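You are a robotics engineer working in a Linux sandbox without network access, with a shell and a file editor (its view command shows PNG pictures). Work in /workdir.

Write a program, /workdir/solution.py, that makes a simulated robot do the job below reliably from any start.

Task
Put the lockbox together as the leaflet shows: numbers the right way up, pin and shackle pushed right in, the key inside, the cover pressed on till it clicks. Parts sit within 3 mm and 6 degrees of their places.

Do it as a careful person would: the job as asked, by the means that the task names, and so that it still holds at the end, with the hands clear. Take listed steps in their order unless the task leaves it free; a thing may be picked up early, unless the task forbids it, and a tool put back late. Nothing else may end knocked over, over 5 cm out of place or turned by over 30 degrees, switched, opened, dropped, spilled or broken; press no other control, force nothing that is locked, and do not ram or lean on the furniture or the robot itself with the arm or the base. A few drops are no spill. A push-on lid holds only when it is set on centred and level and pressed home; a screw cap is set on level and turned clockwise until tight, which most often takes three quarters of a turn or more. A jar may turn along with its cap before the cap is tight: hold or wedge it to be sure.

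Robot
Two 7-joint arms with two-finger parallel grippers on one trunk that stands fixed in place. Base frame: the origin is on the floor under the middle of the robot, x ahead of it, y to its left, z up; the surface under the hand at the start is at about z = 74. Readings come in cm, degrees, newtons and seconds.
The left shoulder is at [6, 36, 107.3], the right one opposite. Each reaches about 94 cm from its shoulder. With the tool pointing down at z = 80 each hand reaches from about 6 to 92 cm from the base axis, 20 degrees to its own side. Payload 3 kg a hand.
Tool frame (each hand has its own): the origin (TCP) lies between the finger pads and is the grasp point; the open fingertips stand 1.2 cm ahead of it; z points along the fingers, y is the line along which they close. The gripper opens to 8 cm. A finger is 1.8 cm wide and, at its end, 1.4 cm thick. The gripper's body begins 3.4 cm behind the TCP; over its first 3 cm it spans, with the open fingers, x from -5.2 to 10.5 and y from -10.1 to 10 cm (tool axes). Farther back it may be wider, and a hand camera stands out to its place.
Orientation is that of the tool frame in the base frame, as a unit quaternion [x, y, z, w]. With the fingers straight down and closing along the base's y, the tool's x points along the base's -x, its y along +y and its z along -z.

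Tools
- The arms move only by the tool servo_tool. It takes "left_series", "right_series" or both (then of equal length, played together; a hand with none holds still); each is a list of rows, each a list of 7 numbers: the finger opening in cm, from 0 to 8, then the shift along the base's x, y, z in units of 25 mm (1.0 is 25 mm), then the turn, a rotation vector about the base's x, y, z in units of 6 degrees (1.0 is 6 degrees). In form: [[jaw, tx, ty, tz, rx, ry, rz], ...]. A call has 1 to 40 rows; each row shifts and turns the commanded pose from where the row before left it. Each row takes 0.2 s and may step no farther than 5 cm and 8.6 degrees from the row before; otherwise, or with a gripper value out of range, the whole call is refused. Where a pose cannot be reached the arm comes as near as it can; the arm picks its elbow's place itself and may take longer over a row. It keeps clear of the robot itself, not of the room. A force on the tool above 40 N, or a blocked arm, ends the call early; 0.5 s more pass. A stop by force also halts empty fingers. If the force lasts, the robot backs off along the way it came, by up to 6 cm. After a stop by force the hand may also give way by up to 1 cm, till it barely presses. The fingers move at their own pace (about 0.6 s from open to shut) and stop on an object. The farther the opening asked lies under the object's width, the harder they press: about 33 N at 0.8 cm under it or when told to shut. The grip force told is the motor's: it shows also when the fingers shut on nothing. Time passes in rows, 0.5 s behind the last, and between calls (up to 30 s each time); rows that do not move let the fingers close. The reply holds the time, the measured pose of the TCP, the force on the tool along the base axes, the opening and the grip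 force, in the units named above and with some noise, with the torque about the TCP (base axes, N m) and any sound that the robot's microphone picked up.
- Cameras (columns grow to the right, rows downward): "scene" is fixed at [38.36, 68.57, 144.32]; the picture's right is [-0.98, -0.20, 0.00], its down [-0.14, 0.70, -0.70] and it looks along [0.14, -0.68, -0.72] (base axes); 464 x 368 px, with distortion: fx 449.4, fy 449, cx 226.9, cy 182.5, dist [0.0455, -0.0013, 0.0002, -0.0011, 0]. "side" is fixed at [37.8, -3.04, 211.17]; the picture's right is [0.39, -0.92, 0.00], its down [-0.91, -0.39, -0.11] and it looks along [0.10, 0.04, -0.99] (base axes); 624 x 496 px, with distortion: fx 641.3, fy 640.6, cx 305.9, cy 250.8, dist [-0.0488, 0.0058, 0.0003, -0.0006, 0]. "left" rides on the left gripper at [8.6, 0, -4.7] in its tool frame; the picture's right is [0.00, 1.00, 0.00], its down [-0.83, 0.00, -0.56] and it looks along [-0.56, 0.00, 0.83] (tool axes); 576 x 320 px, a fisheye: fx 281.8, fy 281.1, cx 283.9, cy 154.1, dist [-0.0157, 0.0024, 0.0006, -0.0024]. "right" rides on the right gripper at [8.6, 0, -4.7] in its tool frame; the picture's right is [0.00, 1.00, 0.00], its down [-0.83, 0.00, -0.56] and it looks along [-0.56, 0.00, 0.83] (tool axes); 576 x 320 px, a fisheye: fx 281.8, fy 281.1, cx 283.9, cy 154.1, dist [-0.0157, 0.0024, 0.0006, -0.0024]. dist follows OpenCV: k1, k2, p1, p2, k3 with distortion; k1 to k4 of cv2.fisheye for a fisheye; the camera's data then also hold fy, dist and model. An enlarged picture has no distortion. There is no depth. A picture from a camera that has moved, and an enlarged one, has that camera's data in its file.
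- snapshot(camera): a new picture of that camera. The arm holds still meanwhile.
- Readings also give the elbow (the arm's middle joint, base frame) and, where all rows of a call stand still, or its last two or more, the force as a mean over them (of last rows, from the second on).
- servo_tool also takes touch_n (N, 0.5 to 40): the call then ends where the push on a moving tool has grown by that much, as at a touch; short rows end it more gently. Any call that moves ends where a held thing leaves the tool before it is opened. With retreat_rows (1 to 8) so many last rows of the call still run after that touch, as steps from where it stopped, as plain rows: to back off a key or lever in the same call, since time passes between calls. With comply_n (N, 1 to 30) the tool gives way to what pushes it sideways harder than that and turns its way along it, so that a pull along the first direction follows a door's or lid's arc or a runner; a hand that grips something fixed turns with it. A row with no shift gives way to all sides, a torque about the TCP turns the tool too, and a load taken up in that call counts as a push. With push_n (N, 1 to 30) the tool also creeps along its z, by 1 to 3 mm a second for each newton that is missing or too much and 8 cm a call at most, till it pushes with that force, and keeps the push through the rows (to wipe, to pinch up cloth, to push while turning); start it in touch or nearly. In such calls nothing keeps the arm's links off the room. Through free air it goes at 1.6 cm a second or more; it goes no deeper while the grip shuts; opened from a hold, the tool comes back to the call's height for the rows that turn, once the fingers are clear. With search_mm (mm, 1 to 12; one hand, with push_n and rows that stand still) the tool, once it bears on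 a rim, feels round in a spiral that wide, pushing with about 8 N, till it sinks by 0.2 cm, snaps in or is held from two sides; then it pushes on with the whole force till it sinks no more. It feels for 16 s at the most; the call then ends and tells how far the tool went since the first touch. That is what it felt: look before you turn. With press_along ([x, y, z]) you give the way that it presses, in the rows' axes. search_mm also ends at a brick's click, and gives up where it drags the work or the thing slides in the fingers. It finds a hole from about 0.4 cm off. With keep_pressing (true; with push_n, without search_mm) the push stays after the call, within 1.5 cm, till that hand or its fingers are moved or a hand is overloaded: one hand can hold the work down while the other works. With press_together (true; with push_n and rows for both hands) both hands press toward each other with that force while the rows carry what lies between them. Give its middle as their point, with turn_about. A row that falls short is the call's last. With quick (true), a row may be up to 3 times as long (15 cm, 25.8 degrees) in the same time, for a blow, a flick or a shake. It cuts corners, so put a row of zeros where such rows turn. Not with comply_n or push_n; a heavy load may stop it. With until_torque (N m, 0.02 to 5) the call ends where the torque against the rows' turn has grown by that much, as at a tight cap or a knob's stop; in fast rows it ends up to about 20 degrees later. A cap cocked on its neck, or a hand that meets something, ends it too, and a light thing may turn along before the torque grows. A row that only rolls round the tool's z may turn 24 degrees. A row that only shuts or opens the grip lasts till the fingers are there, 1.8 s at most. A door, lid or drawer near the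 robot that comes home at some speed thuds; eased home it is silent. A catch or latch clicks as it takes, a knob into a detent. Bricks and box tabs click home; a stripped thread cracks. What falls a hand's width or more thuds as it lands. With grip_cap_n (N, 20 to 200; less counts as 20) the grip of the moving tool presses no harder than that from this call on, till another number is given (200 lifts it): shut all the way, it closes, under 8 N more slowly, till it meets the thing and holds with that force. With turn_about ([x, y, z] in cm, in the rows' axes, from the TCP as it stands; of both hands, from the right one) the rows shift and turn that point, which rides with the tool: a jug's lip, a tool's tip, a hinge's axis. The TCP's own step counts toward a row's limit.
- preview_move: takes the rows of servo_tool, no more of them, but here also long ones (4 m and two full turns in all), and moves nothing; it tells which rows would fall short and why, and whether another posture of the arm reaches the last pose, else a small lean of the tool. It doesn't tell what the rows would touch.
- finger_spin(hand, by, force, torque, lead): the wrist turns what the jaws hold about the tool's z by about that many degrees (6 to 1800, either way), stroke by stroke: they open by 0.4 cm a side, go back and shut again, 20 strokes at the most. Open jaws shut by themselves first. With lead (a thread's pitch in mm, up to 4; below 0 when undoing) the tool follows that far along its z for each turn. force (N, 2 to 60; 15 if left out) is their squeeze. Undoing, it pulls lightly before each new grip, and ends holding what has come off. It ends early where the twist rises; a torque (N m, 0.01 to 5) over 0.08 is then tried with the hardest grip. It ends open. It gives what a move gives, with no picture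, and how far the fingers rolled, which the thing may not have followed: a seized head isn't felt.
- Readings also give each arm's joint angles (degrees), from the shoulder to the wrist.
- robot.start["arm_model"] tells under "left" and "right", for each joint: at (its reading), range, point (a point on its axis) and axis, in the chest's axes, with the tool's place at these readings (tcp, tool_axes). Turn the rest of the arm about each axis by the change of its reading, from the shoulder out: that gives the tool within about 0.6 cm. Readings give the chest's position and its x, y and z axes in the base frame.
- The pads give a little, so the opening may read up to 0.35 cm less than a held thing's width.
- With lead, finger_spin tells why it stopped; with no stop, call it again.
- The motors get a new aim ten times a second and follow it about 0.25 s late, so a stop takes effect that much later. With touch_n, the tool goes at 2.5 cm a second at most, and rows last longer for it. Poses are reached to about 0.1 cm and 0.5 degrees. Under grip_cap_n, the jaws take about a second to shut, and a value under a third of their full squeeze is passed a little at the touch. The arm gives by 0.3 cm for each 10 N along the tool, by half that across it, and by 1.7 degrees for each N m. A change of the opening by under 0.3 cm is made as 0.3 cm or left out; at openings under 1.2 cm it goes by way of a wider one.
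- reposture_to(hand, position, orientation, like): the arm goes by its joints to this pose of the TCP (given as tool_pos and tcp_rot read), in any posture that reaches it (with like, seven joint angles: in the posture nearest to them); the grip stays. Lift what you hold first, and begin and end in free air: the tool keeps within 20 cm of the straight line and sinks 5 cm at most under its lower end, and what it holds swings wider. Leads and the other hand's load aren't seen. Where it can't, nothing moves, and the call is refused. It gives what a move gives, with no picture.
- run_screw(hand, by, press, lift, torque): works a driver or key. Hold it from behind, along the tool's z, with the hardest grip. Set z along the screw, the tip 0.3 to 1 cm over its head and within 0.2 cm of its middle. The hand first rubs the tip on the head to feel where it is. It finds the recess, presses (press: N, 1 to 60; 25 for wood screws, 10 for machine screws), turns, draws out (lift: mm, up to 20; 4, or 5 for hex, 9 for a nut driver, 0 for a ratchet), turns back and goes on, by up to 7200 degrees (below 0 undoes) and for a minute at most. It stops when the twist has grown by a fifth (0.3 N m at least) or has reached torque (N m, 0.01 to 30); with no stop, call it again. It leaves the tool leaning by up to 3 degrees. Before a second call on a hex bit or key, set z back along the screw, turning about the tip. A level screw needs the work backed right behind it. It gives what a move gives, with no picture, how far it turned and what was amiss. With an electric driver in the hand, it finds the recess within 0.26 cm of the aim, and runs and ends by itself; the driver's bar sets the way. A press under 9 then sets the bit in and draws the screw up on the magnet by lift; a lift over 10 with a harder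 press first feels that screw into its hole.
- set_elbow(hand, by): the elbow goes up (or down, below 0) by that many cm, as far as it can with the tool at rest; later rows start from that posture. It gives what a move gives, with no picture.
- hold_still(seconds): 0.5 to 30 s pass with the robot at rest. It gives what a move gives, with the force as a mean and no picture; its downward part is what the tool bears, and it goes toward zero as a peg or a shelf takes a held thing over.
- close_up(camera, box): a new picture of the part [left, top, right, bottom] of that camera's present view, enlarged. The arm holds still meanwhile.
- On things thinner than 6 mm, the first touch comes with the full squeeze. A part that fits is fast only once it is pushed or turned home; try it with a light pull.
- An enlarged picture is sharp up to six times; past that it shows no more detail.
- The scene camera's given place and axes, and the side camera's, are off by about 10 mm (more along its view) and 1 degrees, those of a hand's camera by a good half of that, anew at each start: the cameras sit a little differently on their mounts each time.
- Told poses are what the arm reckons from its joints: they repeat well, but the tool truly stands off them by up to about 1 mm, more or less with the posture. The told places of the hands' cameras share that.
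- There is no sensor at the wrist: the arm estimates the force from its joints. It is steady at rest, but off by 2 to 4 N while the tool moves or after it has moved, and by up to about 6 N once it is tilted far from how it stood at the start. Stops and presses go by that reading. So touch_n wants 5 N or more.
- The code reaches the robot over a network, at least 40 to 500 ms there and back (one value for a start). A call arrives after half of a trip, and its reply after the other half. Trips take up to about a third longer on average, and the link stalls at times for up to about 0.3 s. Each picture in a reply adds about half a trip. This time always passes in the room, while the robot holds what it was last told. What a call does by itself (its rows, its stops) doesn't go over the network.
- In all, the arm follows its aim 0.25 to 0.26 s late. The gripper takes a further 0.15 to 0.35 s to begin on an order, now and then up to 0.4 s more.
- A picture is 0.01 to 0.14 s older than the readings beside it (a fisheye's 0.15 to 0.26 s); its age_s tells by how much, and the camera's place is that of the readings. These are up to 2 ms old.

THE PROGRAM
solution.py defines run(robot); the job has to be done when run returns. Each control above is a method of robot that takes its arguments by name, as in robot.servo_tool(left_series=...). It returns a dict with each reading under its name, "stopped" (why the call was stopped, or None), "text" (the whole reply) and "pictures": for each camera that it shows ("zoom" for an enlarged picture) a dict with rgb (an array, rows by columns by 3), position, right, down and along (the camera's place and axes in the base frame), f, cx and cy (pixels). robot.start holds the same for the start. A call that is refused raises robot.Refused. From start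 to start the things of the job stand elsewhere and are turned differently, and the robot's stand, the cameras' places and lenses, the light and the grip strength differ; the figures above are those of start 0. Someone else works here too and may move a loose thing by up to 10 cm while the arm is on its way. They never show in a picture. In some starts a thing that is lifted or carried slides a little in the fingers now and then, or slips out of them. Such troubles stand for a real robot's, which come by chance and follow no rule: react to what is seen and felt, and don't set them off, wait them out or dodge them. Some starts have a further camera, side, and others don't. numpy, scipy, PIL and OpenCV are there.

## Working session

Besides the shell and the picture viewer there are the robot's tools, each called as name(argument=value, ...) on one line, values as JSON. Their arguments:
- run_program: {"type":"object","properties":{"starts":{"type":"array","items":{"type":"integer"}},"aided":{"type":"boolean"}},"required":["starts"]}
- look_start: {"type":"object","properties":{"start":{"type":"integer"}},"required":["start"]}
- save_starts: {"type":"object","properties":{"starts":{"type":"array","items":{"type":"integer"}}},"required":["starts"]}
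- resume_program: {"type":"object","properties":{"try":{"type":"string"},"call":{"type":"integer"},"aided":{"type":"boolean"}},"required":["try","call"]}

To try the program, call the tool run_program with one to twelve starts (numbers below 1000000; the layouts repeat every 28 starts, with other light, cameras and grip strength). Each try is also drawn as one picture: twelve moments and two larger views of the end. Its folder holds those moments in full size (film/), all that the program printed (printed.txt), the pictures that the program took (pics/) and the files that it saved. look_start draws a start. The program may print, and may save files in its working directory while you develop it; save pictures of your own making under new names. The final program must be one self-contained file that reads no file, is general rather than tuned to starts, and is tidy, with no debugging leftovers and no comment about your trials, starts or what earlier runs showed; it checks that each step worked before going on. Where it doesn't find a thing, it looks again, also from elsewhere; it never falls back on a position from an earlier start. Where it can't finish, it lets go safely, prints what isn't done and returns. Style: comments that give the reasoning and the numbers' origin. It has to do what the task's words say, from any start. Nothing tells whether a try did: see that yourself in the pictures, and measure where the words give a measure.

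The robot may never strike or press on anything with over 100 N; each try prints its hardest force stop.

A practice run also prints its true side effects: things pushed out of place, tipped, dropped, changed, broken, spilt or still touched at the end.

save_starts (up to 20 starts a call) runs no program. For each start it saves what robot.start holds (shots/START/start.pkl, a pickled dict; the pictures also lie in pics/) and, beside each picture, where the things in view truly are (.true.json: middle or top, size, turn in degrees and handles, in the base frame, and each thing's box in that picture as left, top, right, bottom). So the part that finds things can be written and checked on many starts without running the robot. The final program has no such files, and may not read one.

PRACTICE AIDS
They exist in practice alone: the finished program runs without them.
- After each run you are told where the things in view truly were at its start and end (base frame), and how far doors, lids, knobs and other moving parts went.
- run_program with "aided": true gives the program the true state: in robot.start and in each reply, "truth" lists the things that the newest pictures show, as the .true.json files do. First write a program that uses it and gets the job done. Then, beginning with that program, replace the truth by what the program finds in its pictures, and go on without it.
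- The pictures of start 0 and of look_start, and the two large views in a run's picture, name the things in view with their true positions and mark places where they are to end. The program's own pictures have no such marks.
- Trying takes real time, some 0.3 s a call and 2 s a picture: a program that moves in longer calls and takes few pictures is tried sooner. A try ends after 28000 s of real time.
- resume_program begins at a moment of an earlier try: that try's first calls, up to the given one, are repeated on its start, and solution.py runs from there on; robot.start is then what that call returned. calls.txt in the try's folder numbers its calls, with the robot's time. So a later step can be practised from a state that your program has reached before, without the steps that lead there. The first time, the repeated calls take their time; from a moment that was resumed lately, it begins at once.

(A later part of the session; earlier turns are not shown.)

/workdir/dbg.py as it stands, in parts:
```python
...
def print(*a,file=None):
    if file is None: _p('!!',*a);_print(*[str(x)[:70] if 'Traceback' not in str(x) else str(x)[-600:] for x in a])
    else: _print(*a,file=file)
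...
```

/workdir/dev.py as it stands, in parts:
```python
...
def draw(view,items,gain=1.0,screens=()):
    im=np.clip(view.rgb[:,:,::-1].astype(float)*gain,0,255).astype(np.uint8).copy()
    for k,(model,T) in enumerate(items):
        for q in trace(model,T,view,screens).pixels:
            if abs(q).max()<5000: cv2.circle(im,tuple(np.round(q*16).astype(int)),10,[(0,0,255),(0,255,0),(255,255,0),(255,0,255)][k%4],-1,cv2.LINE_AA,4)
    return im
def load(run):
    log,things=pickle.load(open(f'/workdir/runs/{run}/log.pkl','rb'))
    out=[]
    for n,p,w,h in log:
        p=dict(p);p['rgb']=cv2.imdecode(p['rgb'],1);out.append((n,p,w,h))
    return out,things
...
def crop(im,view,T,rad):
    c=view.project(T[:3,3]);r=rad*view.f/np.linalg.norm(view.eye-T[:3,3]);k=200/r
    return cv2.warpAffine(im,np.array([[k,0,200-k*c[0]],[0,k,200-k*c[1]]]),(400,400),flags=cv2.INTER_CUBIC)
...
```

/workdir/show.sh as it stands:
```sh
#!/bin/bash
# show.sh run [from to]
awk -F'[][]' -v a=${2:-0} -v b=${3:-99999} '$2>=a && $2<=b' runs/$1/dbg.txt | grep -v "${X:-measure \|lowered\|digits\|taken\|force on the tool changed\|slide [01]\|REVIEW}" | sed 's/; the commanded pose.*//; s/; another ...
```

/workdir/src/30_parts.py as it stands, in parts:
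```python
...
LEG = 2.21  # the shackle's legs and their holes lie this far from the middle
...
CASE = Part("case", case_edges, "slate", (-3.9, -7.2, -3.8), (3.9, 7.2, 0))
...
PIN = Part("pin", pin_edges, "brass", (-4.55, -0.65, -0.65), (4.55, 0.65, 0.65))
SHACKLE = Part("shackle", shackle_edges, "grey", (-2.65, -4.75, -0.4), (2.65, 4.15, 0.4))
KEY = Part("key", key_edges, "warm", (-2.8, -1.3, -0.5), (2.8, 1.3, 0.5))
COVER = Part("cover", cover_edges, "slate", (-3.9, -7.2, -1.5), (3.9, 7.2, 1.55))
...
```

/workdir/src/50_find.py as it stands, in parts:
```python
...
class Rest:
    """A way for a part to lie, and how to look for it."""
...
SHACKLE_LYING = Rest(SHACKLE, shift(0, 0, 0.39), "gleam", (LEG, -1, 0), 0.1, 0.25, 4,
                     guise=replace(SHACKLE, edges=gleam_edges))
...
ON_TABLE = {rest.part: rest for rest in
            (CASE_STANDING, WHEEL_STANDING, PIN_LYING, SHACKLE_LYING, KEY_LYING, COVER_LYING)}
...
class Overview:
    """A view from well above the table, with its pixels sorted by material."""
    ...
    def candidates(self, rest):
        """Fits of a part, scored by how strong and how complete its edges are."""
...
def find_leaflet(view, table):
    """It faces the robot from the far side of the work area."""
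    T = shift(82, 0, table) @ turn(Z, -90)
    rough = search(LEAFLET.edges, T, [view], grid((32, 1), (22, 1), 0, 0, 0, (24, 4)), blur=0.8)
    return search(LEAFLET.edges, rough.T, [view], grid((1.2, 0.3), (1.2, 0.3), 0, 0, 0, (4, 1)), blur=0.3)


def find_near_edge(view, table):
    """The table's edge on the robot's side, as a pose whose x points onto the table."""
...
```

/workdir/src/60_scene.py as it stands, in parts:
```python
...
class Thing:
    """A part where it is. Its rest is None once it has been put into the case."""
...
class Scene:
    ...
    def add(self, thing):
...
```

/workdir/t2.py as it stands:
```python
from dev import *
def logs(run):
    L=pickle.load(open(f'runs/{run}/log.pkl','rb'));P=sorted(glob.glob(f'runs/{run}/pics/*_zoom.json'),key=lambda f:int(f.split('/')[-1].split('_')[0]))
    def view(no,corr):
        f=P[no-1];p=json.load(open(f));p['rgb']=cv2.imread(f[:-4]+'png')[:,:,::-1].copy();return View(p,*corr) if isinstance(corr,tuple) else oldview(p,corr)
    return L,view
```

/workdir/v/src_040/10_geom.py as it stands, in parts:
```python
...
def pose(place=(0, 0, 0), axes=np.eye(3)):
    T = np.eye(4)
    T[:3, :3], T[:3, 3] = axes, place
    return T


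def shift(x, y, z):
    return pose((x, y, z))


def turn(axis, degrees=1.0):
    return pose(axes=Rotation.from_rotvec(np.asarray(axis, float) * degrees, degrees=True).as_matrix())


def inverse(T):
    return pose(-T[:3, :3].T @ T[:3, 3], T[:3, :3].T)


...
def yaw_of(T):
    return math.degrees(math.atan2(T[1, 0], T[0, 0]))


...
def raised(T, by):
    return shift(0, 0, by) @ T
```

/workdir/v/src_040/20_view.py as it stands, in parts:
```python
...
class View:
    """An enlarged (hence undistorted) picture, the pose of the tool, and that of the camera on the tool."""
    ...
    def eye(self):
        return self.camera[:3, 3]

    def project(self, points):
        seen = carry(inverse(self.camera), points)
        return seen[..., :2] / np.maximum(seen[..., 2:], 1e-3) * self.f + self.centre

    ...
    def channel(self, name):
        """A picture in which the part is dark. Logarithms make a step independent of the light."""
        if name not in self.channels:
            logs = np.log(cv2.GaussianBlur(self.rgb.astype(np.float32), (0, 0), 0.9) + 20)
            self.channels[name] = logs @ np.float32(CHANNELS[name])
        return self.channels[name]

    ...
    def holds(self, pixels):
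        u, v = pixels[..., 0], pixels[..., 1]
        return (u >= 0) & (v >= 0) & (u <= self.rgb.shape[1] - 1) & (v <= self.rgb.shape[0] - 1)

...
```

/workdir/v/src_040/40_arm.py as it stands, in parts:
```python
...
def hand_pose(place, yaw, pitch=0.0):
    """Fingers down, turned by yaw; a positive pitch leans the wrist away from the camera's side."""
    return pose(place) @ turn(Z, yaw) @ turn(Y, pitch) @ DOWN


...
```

run_program(starts=[0,1,2,3,6], aided=true)

```text
start 0: the program ran to its end; ended at 3105 s after 2306 calls; force stops 0; side effects: none; picture: runs/041_start0/film.png
truly, at the start (base frame, cm): lockbox case middle [60.7, 0.2, 75.9], turned 89.0 degrees; number wheel middle [49.8, -18.0, 75.5], turned -166.0 degrees; number wheel middle [44.5, -7.4, 75.5], turned -142.0 degrees; number wheel middle [57.9, 15.0, 75.5], turned -71.0 degrees; axle pin middle [59.7, -18.5, 75.5], turned -91.0 degrees; steel shackle middle [76.9, -18.9, 76.2], turned -68.0 degrees; door key middle [45.2, 4.3, 74.5], turned 174.0 degrees; lockbox cover middle [53.1, 33.0, 76.2], turned -178.0 degrees; cover rest block middle [54.1, 27.2, 75.2], turned -91.0 degrees; leaflet middle [85.3, 12.0, 87.3], turned -89.0 degrees; wheel holder middle [62.6, -14.4, 74.8], turned -91.0 degrees; shackle block middle [75.6, -19.4, 74.9], turned -68.0 degrees
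truly, at the end (base frame, cm): lockbox case middle [43.7, 2.1, 75.9], turned -107.0 degrees; number wheel middle [43.9, 2.1, 76.8], turned -107.0 degrees; number wheel middle [44.4, 3.9, 76.9], turned -107.0 degrees; number wheel middle [43.4, 0.4, 76.8], turned -107.0 degrees; axle pin middle [43.6, 1.3, 76.9], turned -107.0 degrees; steel shackle middle [51.8, -0.3, 76.0], turned -106.0 degrees; door key middle [39.0, 3.5, 76.5], turned -105.0 degrees; lockbox cover middle [43.7, 2.1, 77.9], turned -107.0 degrees; cover rest block middle [54.1, 27.2, 75.2], turned -91.0 degrees
the shackle isn't where it was seen; looking again
the right hand has lost what it held; looking again
the shackle isn't where it was seen; looking again
the fingers were stopped on their way to the wheel; looking again
the right hand has lost what it held; looking again
the left hand has lost what it held; looking again
the shackle isn't where it was seen; looking again
the shackle isn't where it was seen; looking again
the shackle isn't where it was seen; looking again
the right hand has lost what it held; looking again
the right hand has lost what it held; looking again
the lockbox is together

start 1: the program ran to its end; ended at 4235 s after 2852 calls; force stops 1, the hardest at 40 N; side effects: none; picture: runs/041_start1/film.png
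truly, at the start (base frame, cm): lockbox case middle [69.4, 14.2, 75.9], turned 99.0 degrees; number wheel middle [68.0, 2.6, 75.5], turned -168.0 degrees; number wheel middle [62.6, 4.3, 75.5], turned -151.0 degrees; number wheel middle [71.3, -17.5, 75.5], turned 58.0 degrees; axle pin middle [40.6, -11.6, 74.5], turned 48.0 degrees; steel shackle middle [76.7, -5.0, 76.2], turned -77.0 degrees; door key middle [55.1, 24.1, 74.5], turned -18.0 degrees; lockbox cover middle [52.2, 30.1, 75.6], turned 22.0 degrees; cover rest block middle [67.0, 29.0, 75.2], turned -90.0 degrees; wheel holder middle [61.0, -15.0, 74.8], turned -90.0 degrees; shackle block middle [75.5, -5.3, 74.9], turned -77.0 degrees
truly, at the end (base frame, cm): lockbox case middle [44.0, 0.1, 75.9], turned -157.0 degrees; number wheel middle [44.2, 0.0, 76.9], turned -157.0 degrees; number wheel middle [42.5, -0.8, 76.9], turned -157.0 degrees; number wheel middle [45.7, 0.6, 76.9], turned -157.0 degrees; axle pin middle [43.3, -0.4, 76.9], turned -157.0 degrees; steel shackle middle [53.3, -22.2, 74.4], turned -162.0 degrees; door key middle [54.9, 24.1, 74.5], turned -19.0 degrees; lockbox cover middle [44.6, 32.7, 75.2], turned 12.0 degrees
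the right hand has lost what it held; looking again
the left hand has lost what it held; looking again
the shackle isn't where it was seen; looking again
the shackle isn't where it was seen; looking again
the shackle isn't where it was seen; looking again
the shackle isn't where it was seen; looking again
the shackle isn't where it was seen; looking again
the shackle isn't where it was seen; looking again
the cover isn't where it was seen; looking again
the shackle isn't where it was seen; looking again
the shackle isn't where it was seen; looking again
the shackle isn't where it was seen; looking again
the shackle isn't where it was seen; looking again
the shackle isn't where it was seen; looking again
the shackle isn't where it was seen; looking again
the shackle isn't where it was seen; looking again
there is no way to get at the shackle; looking again
the shackle isn't where it was seen; looking again
the shackle isn't where it was seen; looking again
the shackle isn't where it was seen; looking again
the shackle isn't where it was seen; looking again
the shackle isn't where it was seen; looking again
the shackle isn't where it was seen; looking again
the shackle isn't where it was seen; looking again
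the shackle isn't where it was seen; looking again
not done: shackle, key, cover

start 2: the program ran to its end; ended at 1459 s after 992 calls; force stops 1, the hardest at 40 N; side effects: none; picture: runs/041_start2/film.png
truly, at the start (base frame, cm): lockbox case middle [64.4, 7.2, 75.9], turned -59.0 degrees; number wheel middle [37.1, 3.4, 75.5], turned -150.0 degrees; number wheel middle [50.9, 9.8, 75.5], turned -157.0 degrees; number wheel middle [41.7, -15.0, 75.5], turned 178.0 degrees; axle pin middle [54.8, -28.9, 74.5], turned 93.0 degrees; steel shackle middle [70.5, -12.2, 76.2], turned -99.0 degrees; door key middle [50.3, 16.5, 74.5], turned 67.0 degrees; lockbox cover middle [63.4, 20.9, 75.2], turned 79.0 degrees; cover rest block middle [62.0, 34.0, 75.2], turned -90.0 degrees; wheel holder middle [56.0, -10.0, 74.8], turned -90.0 degrees; shackle block middle [69.2, -12.0, 74.9], turned -99.0 degrees; leaflet middle [88.7, 14.2, 87.3], turned -93.0 degrees
truly, at the end (base frame, cm): lockbox case middle [38.2, -5.8, 75.9], turned 106.0 degrees; number wheel middle [37.6, -4.2, 76.8], turned 106.0 degrees; number wheel middle [38.0, -5.9, 76.8], turned 106.0 degrees; number wheel middle [38.5, -7.7, 76.8], turned 106.0 degrees; axle pin middle [37.8, -5.1, 76.9], turned 106.0 degrees; steel shackle middle [30.1, -8.1, 76.0], turned 106.0 degrees; door key middle [43.1, -4.6, 76.5], turned 105.0 degrees; lockbox cover middle [38.2, -5.8, 77.9], turned 106.0 degrees; cover rest block middle [62.0, 34.0, 75.2], turned -90.0 degrees
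the left hand has lost what it held; looking again
the right hand has lost what it held; looking again
the lockbox is together

start 3: the program ran to its end; ended at 3749 s after 2309 calls; force stops 0; side effects: none; picture: runs/041_start3/film.png
truly, at the start (base frame, cm): lockbox case middle [78.0, 6.8, 75.9], turned -64.0 degrees; number wheel middle [72.5, 17.1, 75.5], turned 87.0 degrees; number wheel middle [70.8, -25.5, 75.5], turned 99.0 degrees; number wheel middle [53.8, -7.1, 75.5], turned -175.0 degrees; axle pin middle [47.1, -20.7, 74.5], turned 31.0 degrees; steel shackle middle [82.3, -12.4, 76.2], turned -117.0 degrees; door key middle [53.6, 1.4, 74.5], turned -147.0 degrees; lockbox cover middle [69.7, 28.2, 76.4], turned -1.0 degrees; wheel holder middle [66.0, -15.0, 74.8], turned -90.0 degrees; cover rest block middle [74.7, 32.7, 75.2], turned -67.0 degrees; shackle block middle [81.1, -11.8, 74.9], turned -117.0 degrees
truly, at the end (base frame, cm): lockbox case middle [44.1, 0.0, 75.9], turned -124.0 degrees; number wheel middle [44.2, -0.1, 76.9], turned -124.0 degrees; number wheel middle [43.2, -1.6, 76.8], turned -124.0 degrees; number wheel middle [45.3, 1.4, 76.9], turned -124.0 degrees; axle pin middle [43.8, -0.8, 76.9], turned -124.0 degrees; steel shackle middle [61.8, -0.8, 74.4], turned 93.0 degrees; door key middle [70.6, -11.9, 76.1], turned -44.0 degrees; lockbox cover middle [46.0, 27.9, 75.2], turned 75.0 degrees
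the shackle isn't where it was seen; looking again
the shackle isn't where it was seen; looking again
the shackle isn't where it was seen; looking again
the shackle isn't where it was seen; looking again
the shackle isn't where it was seen; looking again
the shackle isn't where it was seen; looking again
the shackle isn't where it was seen; looking again
the shackle isn't where it was seen; looking again
the shackle isn't where it was seen; looking again
the shackle isn't where it was seen; looking again
the shackle is nowhere that a hand could take it
not done: shackle, key, cover

start 6: the program ran to its end; ended at 1574 s after 1246 calls; force stops 0; side effects: none; picture: runs/041_start6/film.png
truly, at the start (base frame, cm): lockbox case middle [75.2, 12.6, 75.9], turned 67.0 degrees; number wheel middle [46.0, -13.4, 75.5], turned 0.0 degrees; number wheel middle [59.9, 21.6, 75.5], turned -146.0 degrees; number wheel middle [76.2, -19.2, 75.5], turned -80.0 degrees; axle pin middle [64.5, -23.9, 74.5], turned 126.0 degrees; steel shackle middle [77.1, -7.7, 76.2], turned -98.0 degrees; door key middle [54.7, 27.9, 74.5], turned -12.0 degrees; lockbox cover middle [66.8, 37.2, 76.3], turned 157.0 degrees; cover rest block middle [64.7, 43.7, 75.2], turned -100.0 degrees; wheel holder middle [61.0, -5.0, 74.8], turned -90.0 degrees; leaflet middle [98.3, 20.9, 87.3], turned -96.0 degrees
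truly, at the end (base frame, cm): lockbox case middle [41.1, 0.2, 75.9], turned -33.0 degrees; number wheel middle [39.7, 1.3, 76.8], turned -33.0 degrees; number wheel middle [42.7, -0.6, 76.8], turned -33.0 degrees; number wheel middle [41.2, 0.4, 76.8], turned -33.0 degrees; axle pin middle [41.9, -0.1, 76.9], turned -33.0 degrees; steel shackle middle [45.6, 7.3, 76.0], turned -33.0 degrees; door key middle [38.4, -3.9, 76.5], turned -27.0 degrees; lockbox cover middle [41.1, 0.2, 77.9], turned -33.0 degrees; cover rest block middle [64.7, 43.8, 75.2], turned -100.0 degrees
the left hand has lost what it held; looking again
the wheel isn't where it was seen; looking again
the right hand has lost what it held; looking again
the right hand has lost what it held; looking again
the lockbox is together
```

```bash
cd /workdir; for s in 1 3; do echo == $s; grep "STRESS\|FALLEN\|PLAN\|!!\|measure shackle\|40 N" runs/041_start$s/dbg.txt | cut -c1-135 | sed 's/; looking again//' | grep -v "FALLEN key\|isn't where\|PLAN wheel"| head -48; done
```

```text
== 1
[65] 79s STRESS no pick key
[93] 135s STRESS dropped pin [ 61.08 -10.44  74.8 ] 154.2480783725044
[103] 155s   measure shackle 0.67 [-0.13 -0.35  0.01  0.12]
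[107] 159s   measure shackle 0.63 [-0.02  0.02  0.03 -0.14]
[121] 180s STRESS dropped shackle [ 55.73 -21.89  74.8 ] -136.8845327620444
[148] 222s STRESS dropped wheel [72.58 -4.9  74.9 ] -112.60854104596073
[233] 342s   FALLEN pin 0.86 3 [ 61.16 -10.44  76.08] [ 3. -0.] off [-0.03 -0.16  1.69]
[247] 365s   FALLEN shackle 0.41 3 [ 56.54 -21.27  74.85] [-26.   4.] off [0.03 0.07 0.5 ]
[259] 391s   FALLEN wheel 0.92 3 [72.43 -4.66 77.37] [-0.  1.] off [-1.04 -0.87  1.86]
[385] 614s !! the right hand has lost what it held
[466] 723s   FALLEN pin 0.85 3 [ 61.12 -10.44  76.07] [3. 0.] off [-0.09 -0.38  1.68]
[481] 748s   FALLEN shackle 0.41 3 [ 56.67 -21.25  74.82] [-18.   2.] off [ 0.14 -0.18  0.47]
[496] 778s   FALLEN wheel 1.00 3 [73.68 -5.17 77.36] [-0. -0.] off [-1.4   0.09  1.85]
[559] 873s PLAN pin : pin at [ 61.1 -10.4] 154, right arm, cost 0.8 (grip 0 lean 0) -> [56.  0.] 154
[586] 919s PLAN pin : pin at [56. -0.] 154, left arm, cost 0.1 (grip 0 lean 0) 
[604] 953s !! the left hand has lost what it held
[692] 1082s   FALLEN shackle 0.38 3 [ 56.41 -21.41  75.34] [-17.   2.] off [-0.12 -0.17  0.99]
[692] 1082s PLAN pin : pin at [36.9 -7.9] -173, left arm, cost 0.1 (grip 0 lean 0) 
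[741] 1157s PLAN shackle : shackle at [ 56.4 -21.4] -161, right arm, cost -1.6 (grip 0 lean 0) -> [ 50.41 -23.41] -161
[752] 1180s    stop stopped in row 13 (right hand): the force on the tool passed its limit at 40 N (the readin []
[836] 1301s   FALLEN shackle 0.21 3 [ 56.6  -19.01  74.83] [ 23. -15.] off [3.39 3.23 0.48]
[923] 1428s   FALLEN shackle 0.22 3 [ 56.53 -18.89  75.01] [ 21. -14.] off [3.24 3.56 0.66]
[1008] 1551s   FALLEN shackle 0.18 3 [ 55.57 -18.63  76.31] [24.  0.] off [2.95 1.56 1.96]
[1092] 1674s   FALLEN shackle 0.21 3 [ 56.67 -19.05  74.74] [ 23. -15.] off [3.43 3.22 0.39]
[1171] 1790s   FALLEN shackle 0.18 3 [ 55.58 -18.8   76.3 ] [26. -1.] off [2.8  1.33 1.95]
[1328] 2015s   FALLEN shackle 0.20 3 [ 56.04 -19.33  75.11] [-22.  29.] off [ 3.95 -1.01  0.76]
[1557] 2343s   FALLEN shackle 0.22 3 [ 56.61 -19.11  74.85] [ 22. -14.] off [3.4  3.18 0.5 ]
[1641] 2464s   FALLEN shackle 0.18 3 [ 55.55 -18.65  76.37] [25. -1.] off [2.82 1.54 2.02]
[1726] 2585s   FALLEN shackle 0.13 3 [ 63.59 -15.37  74.8 ] [-20.   6.] off [-0.19 -0.64  0.45]
[1803] 2698s   FALLEN shackle 0.22 3 [ 56.04 -19.56  74.9 ] [-24.  30.] off [ 4.03 -1.1   0.55]
[1885] 2817s   FALLEN shackle 0.18 3 [ 62.87 -20.41  75.18] [-16.  -4.] off [-0.85 -0.88  0.83]
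[2037] 3037s   FALLEN shackle 0.12 3 [73.54 -4.53 74.87] [17. -1.] off [1.1  0.41 0.52]
[2117] 3153s   FALLEN shackle 0.16 3 [ 59.67 -18.83  75.04] [10. -5.] off [3.06 1.63 0.69]
[2187] 3249s PLAN shackle : none
[2187] 3249s !! there is no way to get at the shackle
[2273] 3376s   FALLEN shackle 0.14 3 [62.7  29.15 75.32] [18. 17.] off [ 0.33 -1.44  0.97]
[2352] 3499s   FALLEN shackle 0.17 3 [69.64 27.47 76.51] [-11.  -4.] off [-0.82  0.06  2.16]
[2434] 3621s   FALLEN shackle 0.11 3 [73.89 -6.57 74.92] [-13.   1.] off [0.62 0.34 0.57]
[2513] 3737s   FALLEN shackle 0.21 3 [ 56.55 -18.92  75.09] [ 22. -13.] off [3.31 3.35 0.74]
[2598] 3860s   FALLEN shackle 0.13 3 [ 59.61 -19.08  75.3 ] [11.  5.] off [ 2.8  -1.8   0.95]
[2684] 3982s   FALLEN shackle 0.20 3 [ 55.57 -18.58  76.32] [25.  1.] off [2.89 1.61 1.97]
[2767] 4102s   FALLEN shackle 0.13 3 [ 63.59 -15.39  74.85] [-19.   6.] off [-0.27 -0.88  0.5 ]
[2848] 4224s   FALLEN shackle 0.11 3 [73.51 -4.54 75.08] [18. -0.] off [ 1.12 -2.53  0.73]
[2852] 4235s !! not done: shackle, key, cover
== 3
[90] 124s STRESS dropped key [ 70.6  -11.83  74.8 ] -43.64096975087898
[117] 164s STRESS dropped pin [ 63.5  -22.72  74.8 ] 170.61613264136156
[122] 174s   measure shackle 0.62 [ 0.13 -0.31  0.02 -0.01]
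[126] 178s   measure shackle 0.55 [-0.01 -0.03  0.02 -0.01]
[140] 201s STRESS dropped shackle [60.24 -8.38 74.8 ] 69.50176305748808
[163] 238s STRESS dropped wheel [79.2  -8.87 74.9 ] -117.04585002619613
[248] 359s   FALLEN pin 0.90 3 [ 64.02 -23.03  74.43] [ 3. -0.] off [-0.18 -0.01  0.01]
[257] 375s   FALLEN wheel 0.96 2 [79.19 -8.86 77.36] [0. 0.] off [-1.38 -0.8   1.82]
[420] 652s PLAN pin : pin at [ 64. -23.] 171, right arm, cost -1.5 (grip 0 lean 0) -> [ 64.02 -26.03] 171
[524] 830s   FALLEN pin 0.88 3 [ 64.21 -23.46  74.45] [3. 0.] off [-0.13  0.02  0.03]
[539] 851s   FALLEN shackle 0.42 3 [61.67 -9.69 75.17] [-20.  -1.] off [ 0.06 -0.25  0.79]
[539] 851s PLAN pin : pin at [ 64.2 -23.5] 172, right arm, cost -1.5 (grip 0 lean 0) -> [ 64.21 -26.46] 172
[646] 1024s   FALLEN pin 0.88 3 [ 64.6  -24.59  74.51] [ 3. -0.] off [-0.03 -0.11  0.09]
[646] 1024s PLAN pin : pin at [ 64.6 -24.6] 175, right arm, cost -1.5 (grip 0 lean 0) -> [ 62.6  -26.59] 175
[739] 1178s PLAN pin : pin at [ 62.7 -25.7] 176, right arm, cost 0.4 (grip 0 lean 0) -> [ 48. -12.] 161
[759] 1215s PLAN pin : pin at [ 48. -12.] 161, left arm, cost 0.2 (grip 0 lean 0) 
[910] 1446s   FALLEN shackle 0.51 3 [61.63 -9.68 75.16] [-22.  -0.] off [ 0.06 -0.23  0.78]
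[910] 1446s PLAN shackle : shackle at [61.6 -9.7] 93, right arm, cost -0.8 (grip 0 lean 0) -> [61.63 -0.68] 93
[1090] 1754s   FALLEN shackle 0.14 3 [ 68.86 -15.05  77.11] [ 1. 23.] off [0.29 2.73 2.73]
[1186] 1909s   FALLEN shackle 0.15 3 [ 69.55 -12.32  74.23] [-11.  27.] off [-0.25 -3.33 -0.15]
[1282] 2066s   FALLEN shackle 0.14 3 [ 69.56 -12.13  74.3 ] [-12.  33.] off [-0.11  0.29 -0.08]
[1569] 2540s   FALLEN shackle 0.09 3 [ 79.16 -12.    76.  ] [-12.   7.] off [ 0.05 -1.47  1.62]
[1662] 2688s   FALLEN shackle 0.14 3 [ 69.48 -12.52  74.59] [ 8. 21.] off [-2.4  -2.36  0.21]
[1757] 2847s   FALLEN shackle 0.13 3 [ 79.13 -11.6   75.06] [-11.  -1.] off [1.31 1.66 0.68]
[1853] 3003s   FALLEN shackle 0.13 3 [ 70.57 -12.2   75.02] [-19.  27.] off [-0.9  -0.49  0.64]
[1946] 3155s   FALLEN shackle 0.15 3 [ 69.56 -12.15  74.26] [-9. 33.] off [-0.21  0.49 -0.12]
[2045] 3312s   FALLEN shackle 0.13 3 [ 69.53 -12.34  74.27] [-13.  26.] off [-0.48 -3.34 -0.11]
[2221] 3601s   FALLEN shackle 0.12 3 [ 68.43 -16.72  74.8 ] [-25.  13.] off [-0.45  0.74  0.42]
[2305] 3739s !! the shackle is nowhere that a hand could take it
[2309] 3748s !! not done: shackle, key, cover
```

```bash
cd /workdir; export OMP_NUM_THREADS=1; cat > q.py <<'E'
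from rs import *
ims=[]
for run,c,yaw,k in (('041_start3',(61.8,-.8,74.4),93,-2),('041_start1',(53.3,-22.2,74.4),-162,-1),('038_start8',(71.5,-10,74.4),-19,None),('038_start8',(59.6,-5.6,74.4),64,None)):
    L,view=logs(run);S=[e for e in L if e['kind']=='survey']
    e=S[k] if k else [e for e in S if any(n=='shackle' and np.linalg.norm(T[:3,3]-c)<1 for n,T in e['things'])][0]
    vs=[view(*v) for v in e['views']];T=pose(c)@turn(Z,yaw)
    vs=sorted([v for v in vs if v.holds(v.project(T[:3,3]))],key=lambda v:np.linalg.norm(v.eye-c))[:4]
    row=[cv2.resize(crop(v.rgb[:,:,::-1].copy(),v,T,8),(300,300)) for v in vs]
    ims.append(np.hstack(row+[row[0]*0]*(4-len(row))))
cv2.imwrite('v/a.png',np.vstack(ims))
E
python3 q.py;  X=zzz ./show.sh 041_start1 741 760
```

```text
[741] 1157s   review pin True [-0.05 -0.    0.15 -0.    2.78  0.  ]
[741] 1157s REVIEW done: 4
[741] 1157s PLAN shackle : shackle at [ 56.4 -21.4] -161, right arm, cost -1.6 (grip 0 lean 0) -> [ 50.41 -23.41] -161
[746] 1169s   unwound left [-9.3, -48.8, -11.1, 164.6, -9.1, 64.1, -12.8]
[751] 1176s    stop stopped in row 16 (right hand): the force on the tool changed by as much as was asked; the []
[751] 1180s   lowered [0.06 0.   0.53] [-0.8 -0.7  0.6] rows left None
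[752] 1180s    stop stopped in row 13 (right hand): the force on the tool passed its limit at 40 N (the readin []
```

View /workdir/v/a.png

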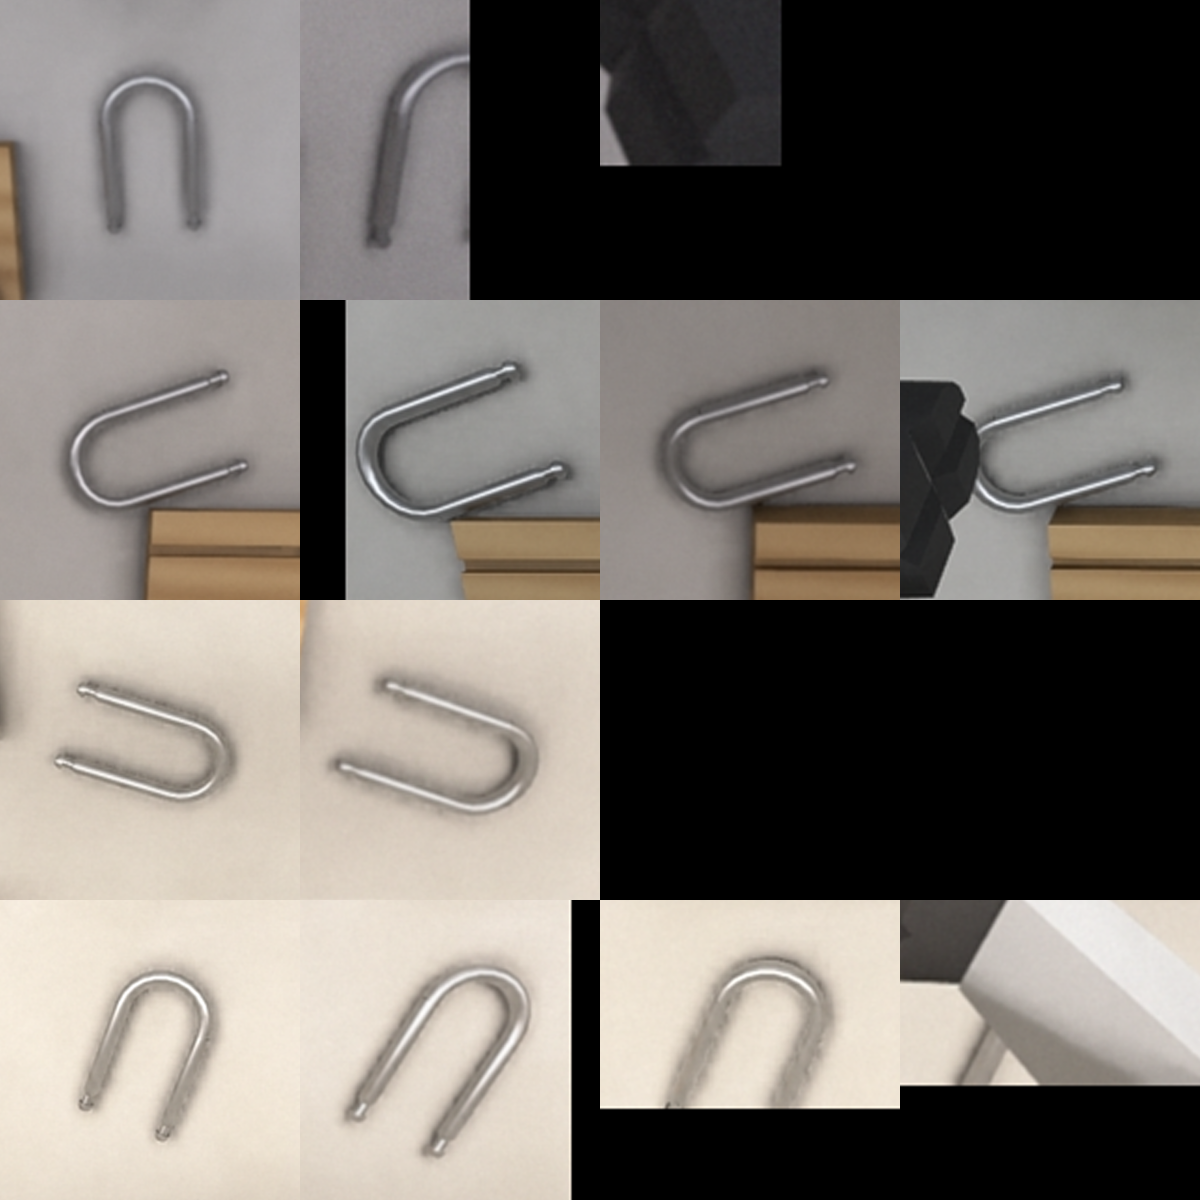

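```bash
cd /workdir; export OMP_NUM_THREADS=1; cat > q.py <<'E'
from rs import *
import time
def sc0(run,e,view):
    views=[view(*v) for v in e['views']];n=sorted(v[0] for v in e['views'])
    mount=e['views'][0][1][1];T=hand_pose((38,5,0),0,-20);T=raised(T,e['table']+38-(T@mount)[2,3])
    lf=find_leaflet(view(n[3]+1,(T,mount)),e['table'])
    sc=Scene(views,lf.T if lf.score>.4 else None,find_near_edge(views[3],e['table']),e['table'])
    P={p.name:p for p in (CASE,COVER,KEY,PIN)}
    for nm,T in e['things']:
        if nm in P: sc.add(Thing(P[nm],ON_TABLE[P[nm]],T))
    return sc
SAMP=[('041_start3',(61.8,-.8),(-1,-2,-3)),('041_start1',(53.3,-22.2),(-1,)),('038_start8',(71.5,-10),None),('038_start8',(59.6,-5.6),None),('034_start5',(47.7,-10.6),None),('040_start0',(67.3,-21.4),(-1,-2)),('040_start6',(56.3,-13.7),(-1,)),('041_start3',(61.6,-9.7),(1,2,3)),('038_start6',(77.3,-7.7),(0,))]
out=[]
for run,c,ks in SAMP:
    L,view=logs(run);S=[e for e in L if e['kind']=='survey']
    for e in [S[k] for k in ks] if ks else [e for e in S if any(n=='shackle' and np.linalg.norm(T[:2,3]-c)<1 for n,T in e['things'])][:1]:
        out.append((run,e['call'],c,sc0(run,e,view)))
for o in out:
    o[3].things=[]
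    for v in o[3].overviews: v.view.channels={}
pickle.dump([(r,c,p,[(o.view.rgb,o.view.f,o.view.centre,o.view.tool,o.view.camera,o.untaken,o.table) for o in s.overviews]) for r,c,p,s in out],open('v/shk.pkl','wb'))
E
python3 q.py; cat > q2.py <<'E'
from rs import *
import time
D=pickle.load(open('v/shk.pkl','rb'))
def ov(rgb,f,c,tool,cam,unt,table):
    v=View(dict(rgb=rgb,f=f,cx=c[0],cy=c[1]),tool,inverse(tool)@cam);o=Overview(v,table);o.untaken=unt
    w=2*round(0.9*v.f/(v.eye[2]-table))+1
    m=cv2.morphologyEx(v.channel('grey'),cv2.MORPH_BLACKHAT,np.ones((w,w)))>0.1
    m&=~o.tints['wood']&~o.tints['dark']
    lab,_=ndimage.label(m);o.tints['shade']=m&(np.bincount(lab.ravel())[lab]>0.3*w*w);return o
R={'gleam':SHACKLE_LYING}
for r in (.5,.65): R['shade%.2f'%r]=Rest(SHACKLE,shift(0,0,.39),'shade',(LEG,-1,0),0.3,0.35,5,guise=replace(SHACKLE,edges=functools.partial(bent_rod,r)))
for run,call,c,vs in D:
    os_=[ov(*v) for v in vs];s=''
    for k,rest in R.items():
        t=time.time();cs=[(sc,T) for o in os_ for T,sc,_ in o.candidates(rest)]
        g=max([x for x in cs if np.linalg.norm(x[1][:2,3]-c)<1.3],key=lambda x:x[0],default=(0,np.eye(4)));b=max([x for x in cs if np.linalg.norm(x[1][:2,3]-c)>=1.3],key=lambda x:x[0],default=(0,np.eye(4)))
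        s+=' | %s %.2f (%d) bad %.2f %s %.0fs'%(k,g[0],yaw_of(g[1]),b[0],b[1][:2,3].round(),time.time()-t)
    print(run,call,s,flush=True)
E
python3 q2.py
```

```text
041_start3 2305  | gleam 0.00 (0) bad 0.00 [0. 0.] 0s | shade0.50 0.40 (92) bad 0.17 [ 64. -19.] 1s | shade0.65 0.38 (93) bad 0.20 [ 81. -11.] 1s
041_start3 2128  | gleam 0.00 (0) bad 0.00 [0. 0.] 1s | shade0.50 0.25 (93) bad 0.18 [63. -5.] 1s | shade0.65 0.30 (93) bad 0.18 [ 81. -11.] 1s
041_start3 1472  | gleam 0.00 (0) bad 0.00 [0. 0.] 0s | shade0.50 0.40 (92) bad 0.17 [ 64. -19.] 1s | shade0.65 0.39 (96) bad 0.20 [ 81. -11.] 1s
041_start1 2187  | gleam 0.75 (-161) bad 0.43 [ 53. -20.] 1s | shade0.50 0.33 (-162) bad 0.22 [ 52. -20.] 1s | shade0.65 0.28 (-161) bad 0.22 [89. 28.] 1s
038_start8 592  | gleam 0.51 (-19) bad 0.33 [ 71. -12.] 1s | shade0.50 0.29 (-19) bad 0.18 [ 86. -20.] 1s | shade0.65 0.34 (-20) bad 0.20 [87. 25.] 1s
038_start8 674  | gleam 0.38 (64) bad 0.24 [62. -7.] 1s | shade0.50 0.40 (65) bad 0.20 [87. 25.] 1s | shade0.65 0.38 (67) bad 0.21 [87. 25.] 1s
034_start5 794  | gleam 0.65 (-161) bad 0.38 [47. -8.] 1s | shade0.50 0.28 (-161) bad 0.27 [46. -7.] 1s | shade0.65 0.35 (-159) bad 0.22 [47. -8.] 1s
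040_start0 305  | gleam 0.00 (0) bad 0.14 [ 67. -19.] 2s | shade0.50 0.00 (0) bad 0.25 [ 60. -18.] 3s | shade0.65 0.09 (-120) bad 0.20 [ 60. -18.] 3s
040_start0 237  | gleam 0.00 (0) bad 0.00 [0. 0.] 1s | shade0.50 0.00 (0) bad 0.22 [ 56. -10.] 3s | shade0.65 0.00 (0) bad 0.19 [55. -8.] 3s
040_start6 303  | gleam 0.68 (-14) bad 0.00 [0. 0.] 2s | shade0.50 0.23 (-13) bad 0.25 [85. 10.] 2s | shade0.65 0.25 (-14) bad 0.19 [85. 10.] 2s
041_start3 257  | gleam 0.00 (0) bad 0.00 [0. 0.] 1s | shade0.50 0.19 (101) bad 0.22 [ 66. -10.] 1s | shade0.65 0.15 (105) bad 0.23 [ 67. -10.] 1s
041_start3 539  | gleam 0.00 (0) bad 0.00 [0. 0.] 0s | shade0.50 0.00 (0) bad 0.19 [ 65. -10.] 1s | shade0.65 0.12 (111) bad 0.31 [ 65. -10.] 1s
041_start3 646  | gleam 0.00 (0) bad 0.00 [0. 0.] 0s | shade0.50 0.17 (102) bad 0.16 [ 65. -10.] 1s | shade0.65 0.16 (93) bad 0.32 [ 66. -10.] 1s
038_start6 66  | gleam 0.16 (-100) bad 0.25 [79. -8.] 2s | shade0.50 0.00 (0) bad 0.23 [86. 11.] 2s | shade0.65 0.00 (0) bad 0.17 [60. -0.] 2s
```

```bash
cd /workdir; sed -n '750,754p' runs/041_start1/calls.txt | cut -c1-300; grep -h -B1 -A2 "40 N" runs/041_start2/dbg.txt runs/040_start0/dbg.txt | cut -c1-200; grep -n "^5[5-9] \|^6[0-2] " runs/040_start0/calls.txt | cut -c1-200; python3 - <<'E'
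import pickle
for j in pickle.load(open('runs/041_start1/joints.pkl','rb')):
    if 749<=j[0]<=754: print(j)
E
```

```text
750 1175.6 s servo_tool
751 1179.6 s servo_tool
752 1182.9 s servo_tool
753 1185.2 s servo_tool
754 1186.4 s servo_tool
[22] 20s cal right 1.00 [ 0.   -0.15 -0.39  0.21 -0.38 -0.23]
[61] 65s    stop stopped in row 28 (right hand): the force on the tool passed its limit at 40 N (the readin []
[64] 75s table 73.970 [ 0.3  0.7 -0.7]
[64] 75s SURVEY case(64.5 7.1 -59) cover(63.6 20.9 78) key(50.5 16.5 66) pin(54.9 -28.9 93) shackle(71.0 -12.4 -99) wheel(41.8 -14.9 -1) wheel(51.1 9.7 22) wheel(37.3 3.3 29)
--
[47] 44s   unwound left [-9.5, -48.8, -10.9, 164.6, -9.1, 64.0, -12.5]
[60] 59s    stop stopped in row 28 (right hand): the force on the tool passed its limit at 40 N (the readin []
[61] 66s table 74.010 [ 0.1 -0.2  0.4]
[61] 66s SURVEY case(60.8 0.2 88) cover(53.1 33.0 -177) key(45.3 4.3 174) pin(59.8 -18.4 -91) shackle(77.1 -18.9 -68) wheel(44.6 -7.5 35) wheel(57.9 14.9 109) wheel(49.8 -18.1 11)
55:55 52.2 s close_up
56:56 52.9 s preview_move
57:57 56.5 s servo_tool
58:58 57.7 s servo_tool
59:59 58.7 s servo_tool
60:60 64.8 s servo_tool
61:61 66.0 s servo_tool
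62:62 76.3 s preview_move
(749, 'right', [54.74, -23.09, 80.45], [13.4, 21.9, 1.3, 135.9, -1.5, 22.1, -13.8])
(750, 'right', [54.77, -22.99, 80.36], [13.4, 22.1, 1.4, 135.8, -1.6, 22.1, -14.1])
(751, 'right', [54.78, -23.04, 76.1], [13.4, 28.8, 1.2, 133.9, -1.8, 17.5, -13.8])
(752, 'right', [51.62, -24.06, 76.01], [13.3, 26.0, 1.0, 140.3, -2.0, 13.7, -13.7])
(753, 'right', [51.65, -24.0, 79.92], [12.9, 19.4, 1.6, 141.9, -1.7, 18.7, -13.9])
(754, 'right', [51.61, -24.09, 80.04], [12.8, 19.2, 1.6, 142.0, -1.7, 18.8, -14.0])
```

```bash
cd /workdir; export OMP_NUM_THREADS=1; grep "FALLEN shackle\|PLAN shackle\|measure shackle\|!!" runs/041_start0/dbg.txt | cut -c1-130 | head -24; cat > q.py <<'E'
from rs import *
ims=[]
for run,call in (('041_start1',247),('041_start3',539),('041_start0',0),('041_start1',836)):
    L,view=logs(run);e=[e for e in L if e['kind']=='fallen' and e['part']=='shackle' and e['call']>=call][0]
    vs=[view(*v) for v in e['views']]
    row=[crop(draw(v,[(SHACKLE.edges,e['out'])]),v,e['T'],6.5) for v in vs]
    ims.append(cv2.resize(np.hstack(row+[row[0]*0]*(3-len(row))),None,fx=.8,fy=.8,interpolation=cv2.INTER_AREA))
cv2.imwrite('v/a.png',np.vstack(ims))
E
python3 q.py
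```

```text
[132] 190s   measure shackle 0.72 [-0.04 -0.11  0.    0.27]
[136] 193s   measure shackle 0.65 [ 0.01 -0.    0.02  0.09]
[294] 404s   FALLEN shackle 0.27 3 [ 67.48 -20.56  75.78] [11.  6.] off [1.53 1.61 1.4 ]
[294] 404s !! the shackle isn't where it was seen; looking again
[539] 742s !! the right hand has lost what it held; looking again
[642] 867s   FALLEN shackle 0.51 3 [ 67.36 -21.29  75.59] [ 7. 12.] off [-0.11  0.39  1.21]
[765] 1029s   FALLEN shackle 0.29 3 [ 67.46 -21.01  75.76] [8. 8.] off [-0.07  1.22  1.38]
[765] 1029s !! the shackle isn't where it was seen; looking again
[882] 1180s !! the fingers were stopped on their way to the wheel; looking again
[1101] 1469s !! the right hand has lost what it held; looking again
[1211] 1613s   FALLEN shackle 0.54 3 [ 67.36 -21.32  75.55] [ 9. 13.] off [-0.37 -1.32  1.17]
[1317] 1790s !! the left hand has lost what it held; looking again
[1557] 2116s   FALLEN shackle 0.13 3 [ 66.45 -14.67  74.77] [-27.  15.] off [-2.1  -3.02  0.39]
[1557] 2116s !! the shackle isn't where it was seen; looking again
[1662] 2256s   FALLEN shackle 0.14 3 [56.66 25.62 75.42] [18.  0.] off [1.31 1.18 1.04]
[1662] 2256s !! the shackle isn't where it was seen; looking again
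[1764] 2391s   FALLEN shackle 0.18 3 [ 66.3  -14.77  75.27] [-23.  20.] off [-2.3  -0.3   0.89]
[1764] 2391s !! the shackle isn't where it was seen; looking again
[1953] 2641s   FALLEN shackle 0.51 3 [ 67.36 -21.29  75.6 ] [ 7. 12.] off [-0.84  0.67  1.22]
[1953] 2641s PLAN shackle : shackle at [ 67.4 -21.3] 65, right arm, cost 0.3 (grip 0 lean 14) -> [ 48. -10.] -99
[1957] 2651s   measure shackle 0.60 [-0.03 -0.02 -0.11  0.04]
[1960] 2653s   measure shackle 0.64 [0.01 0.06 0.03 0.26]
[1968] 2667s !! the right hand has lost what it held; looking again
[2050] 2763s PLAN shackle : shackle at [ 50.6 -30.5] -40, right arm, cost 0.3 (grip 0 lean 0) 
```

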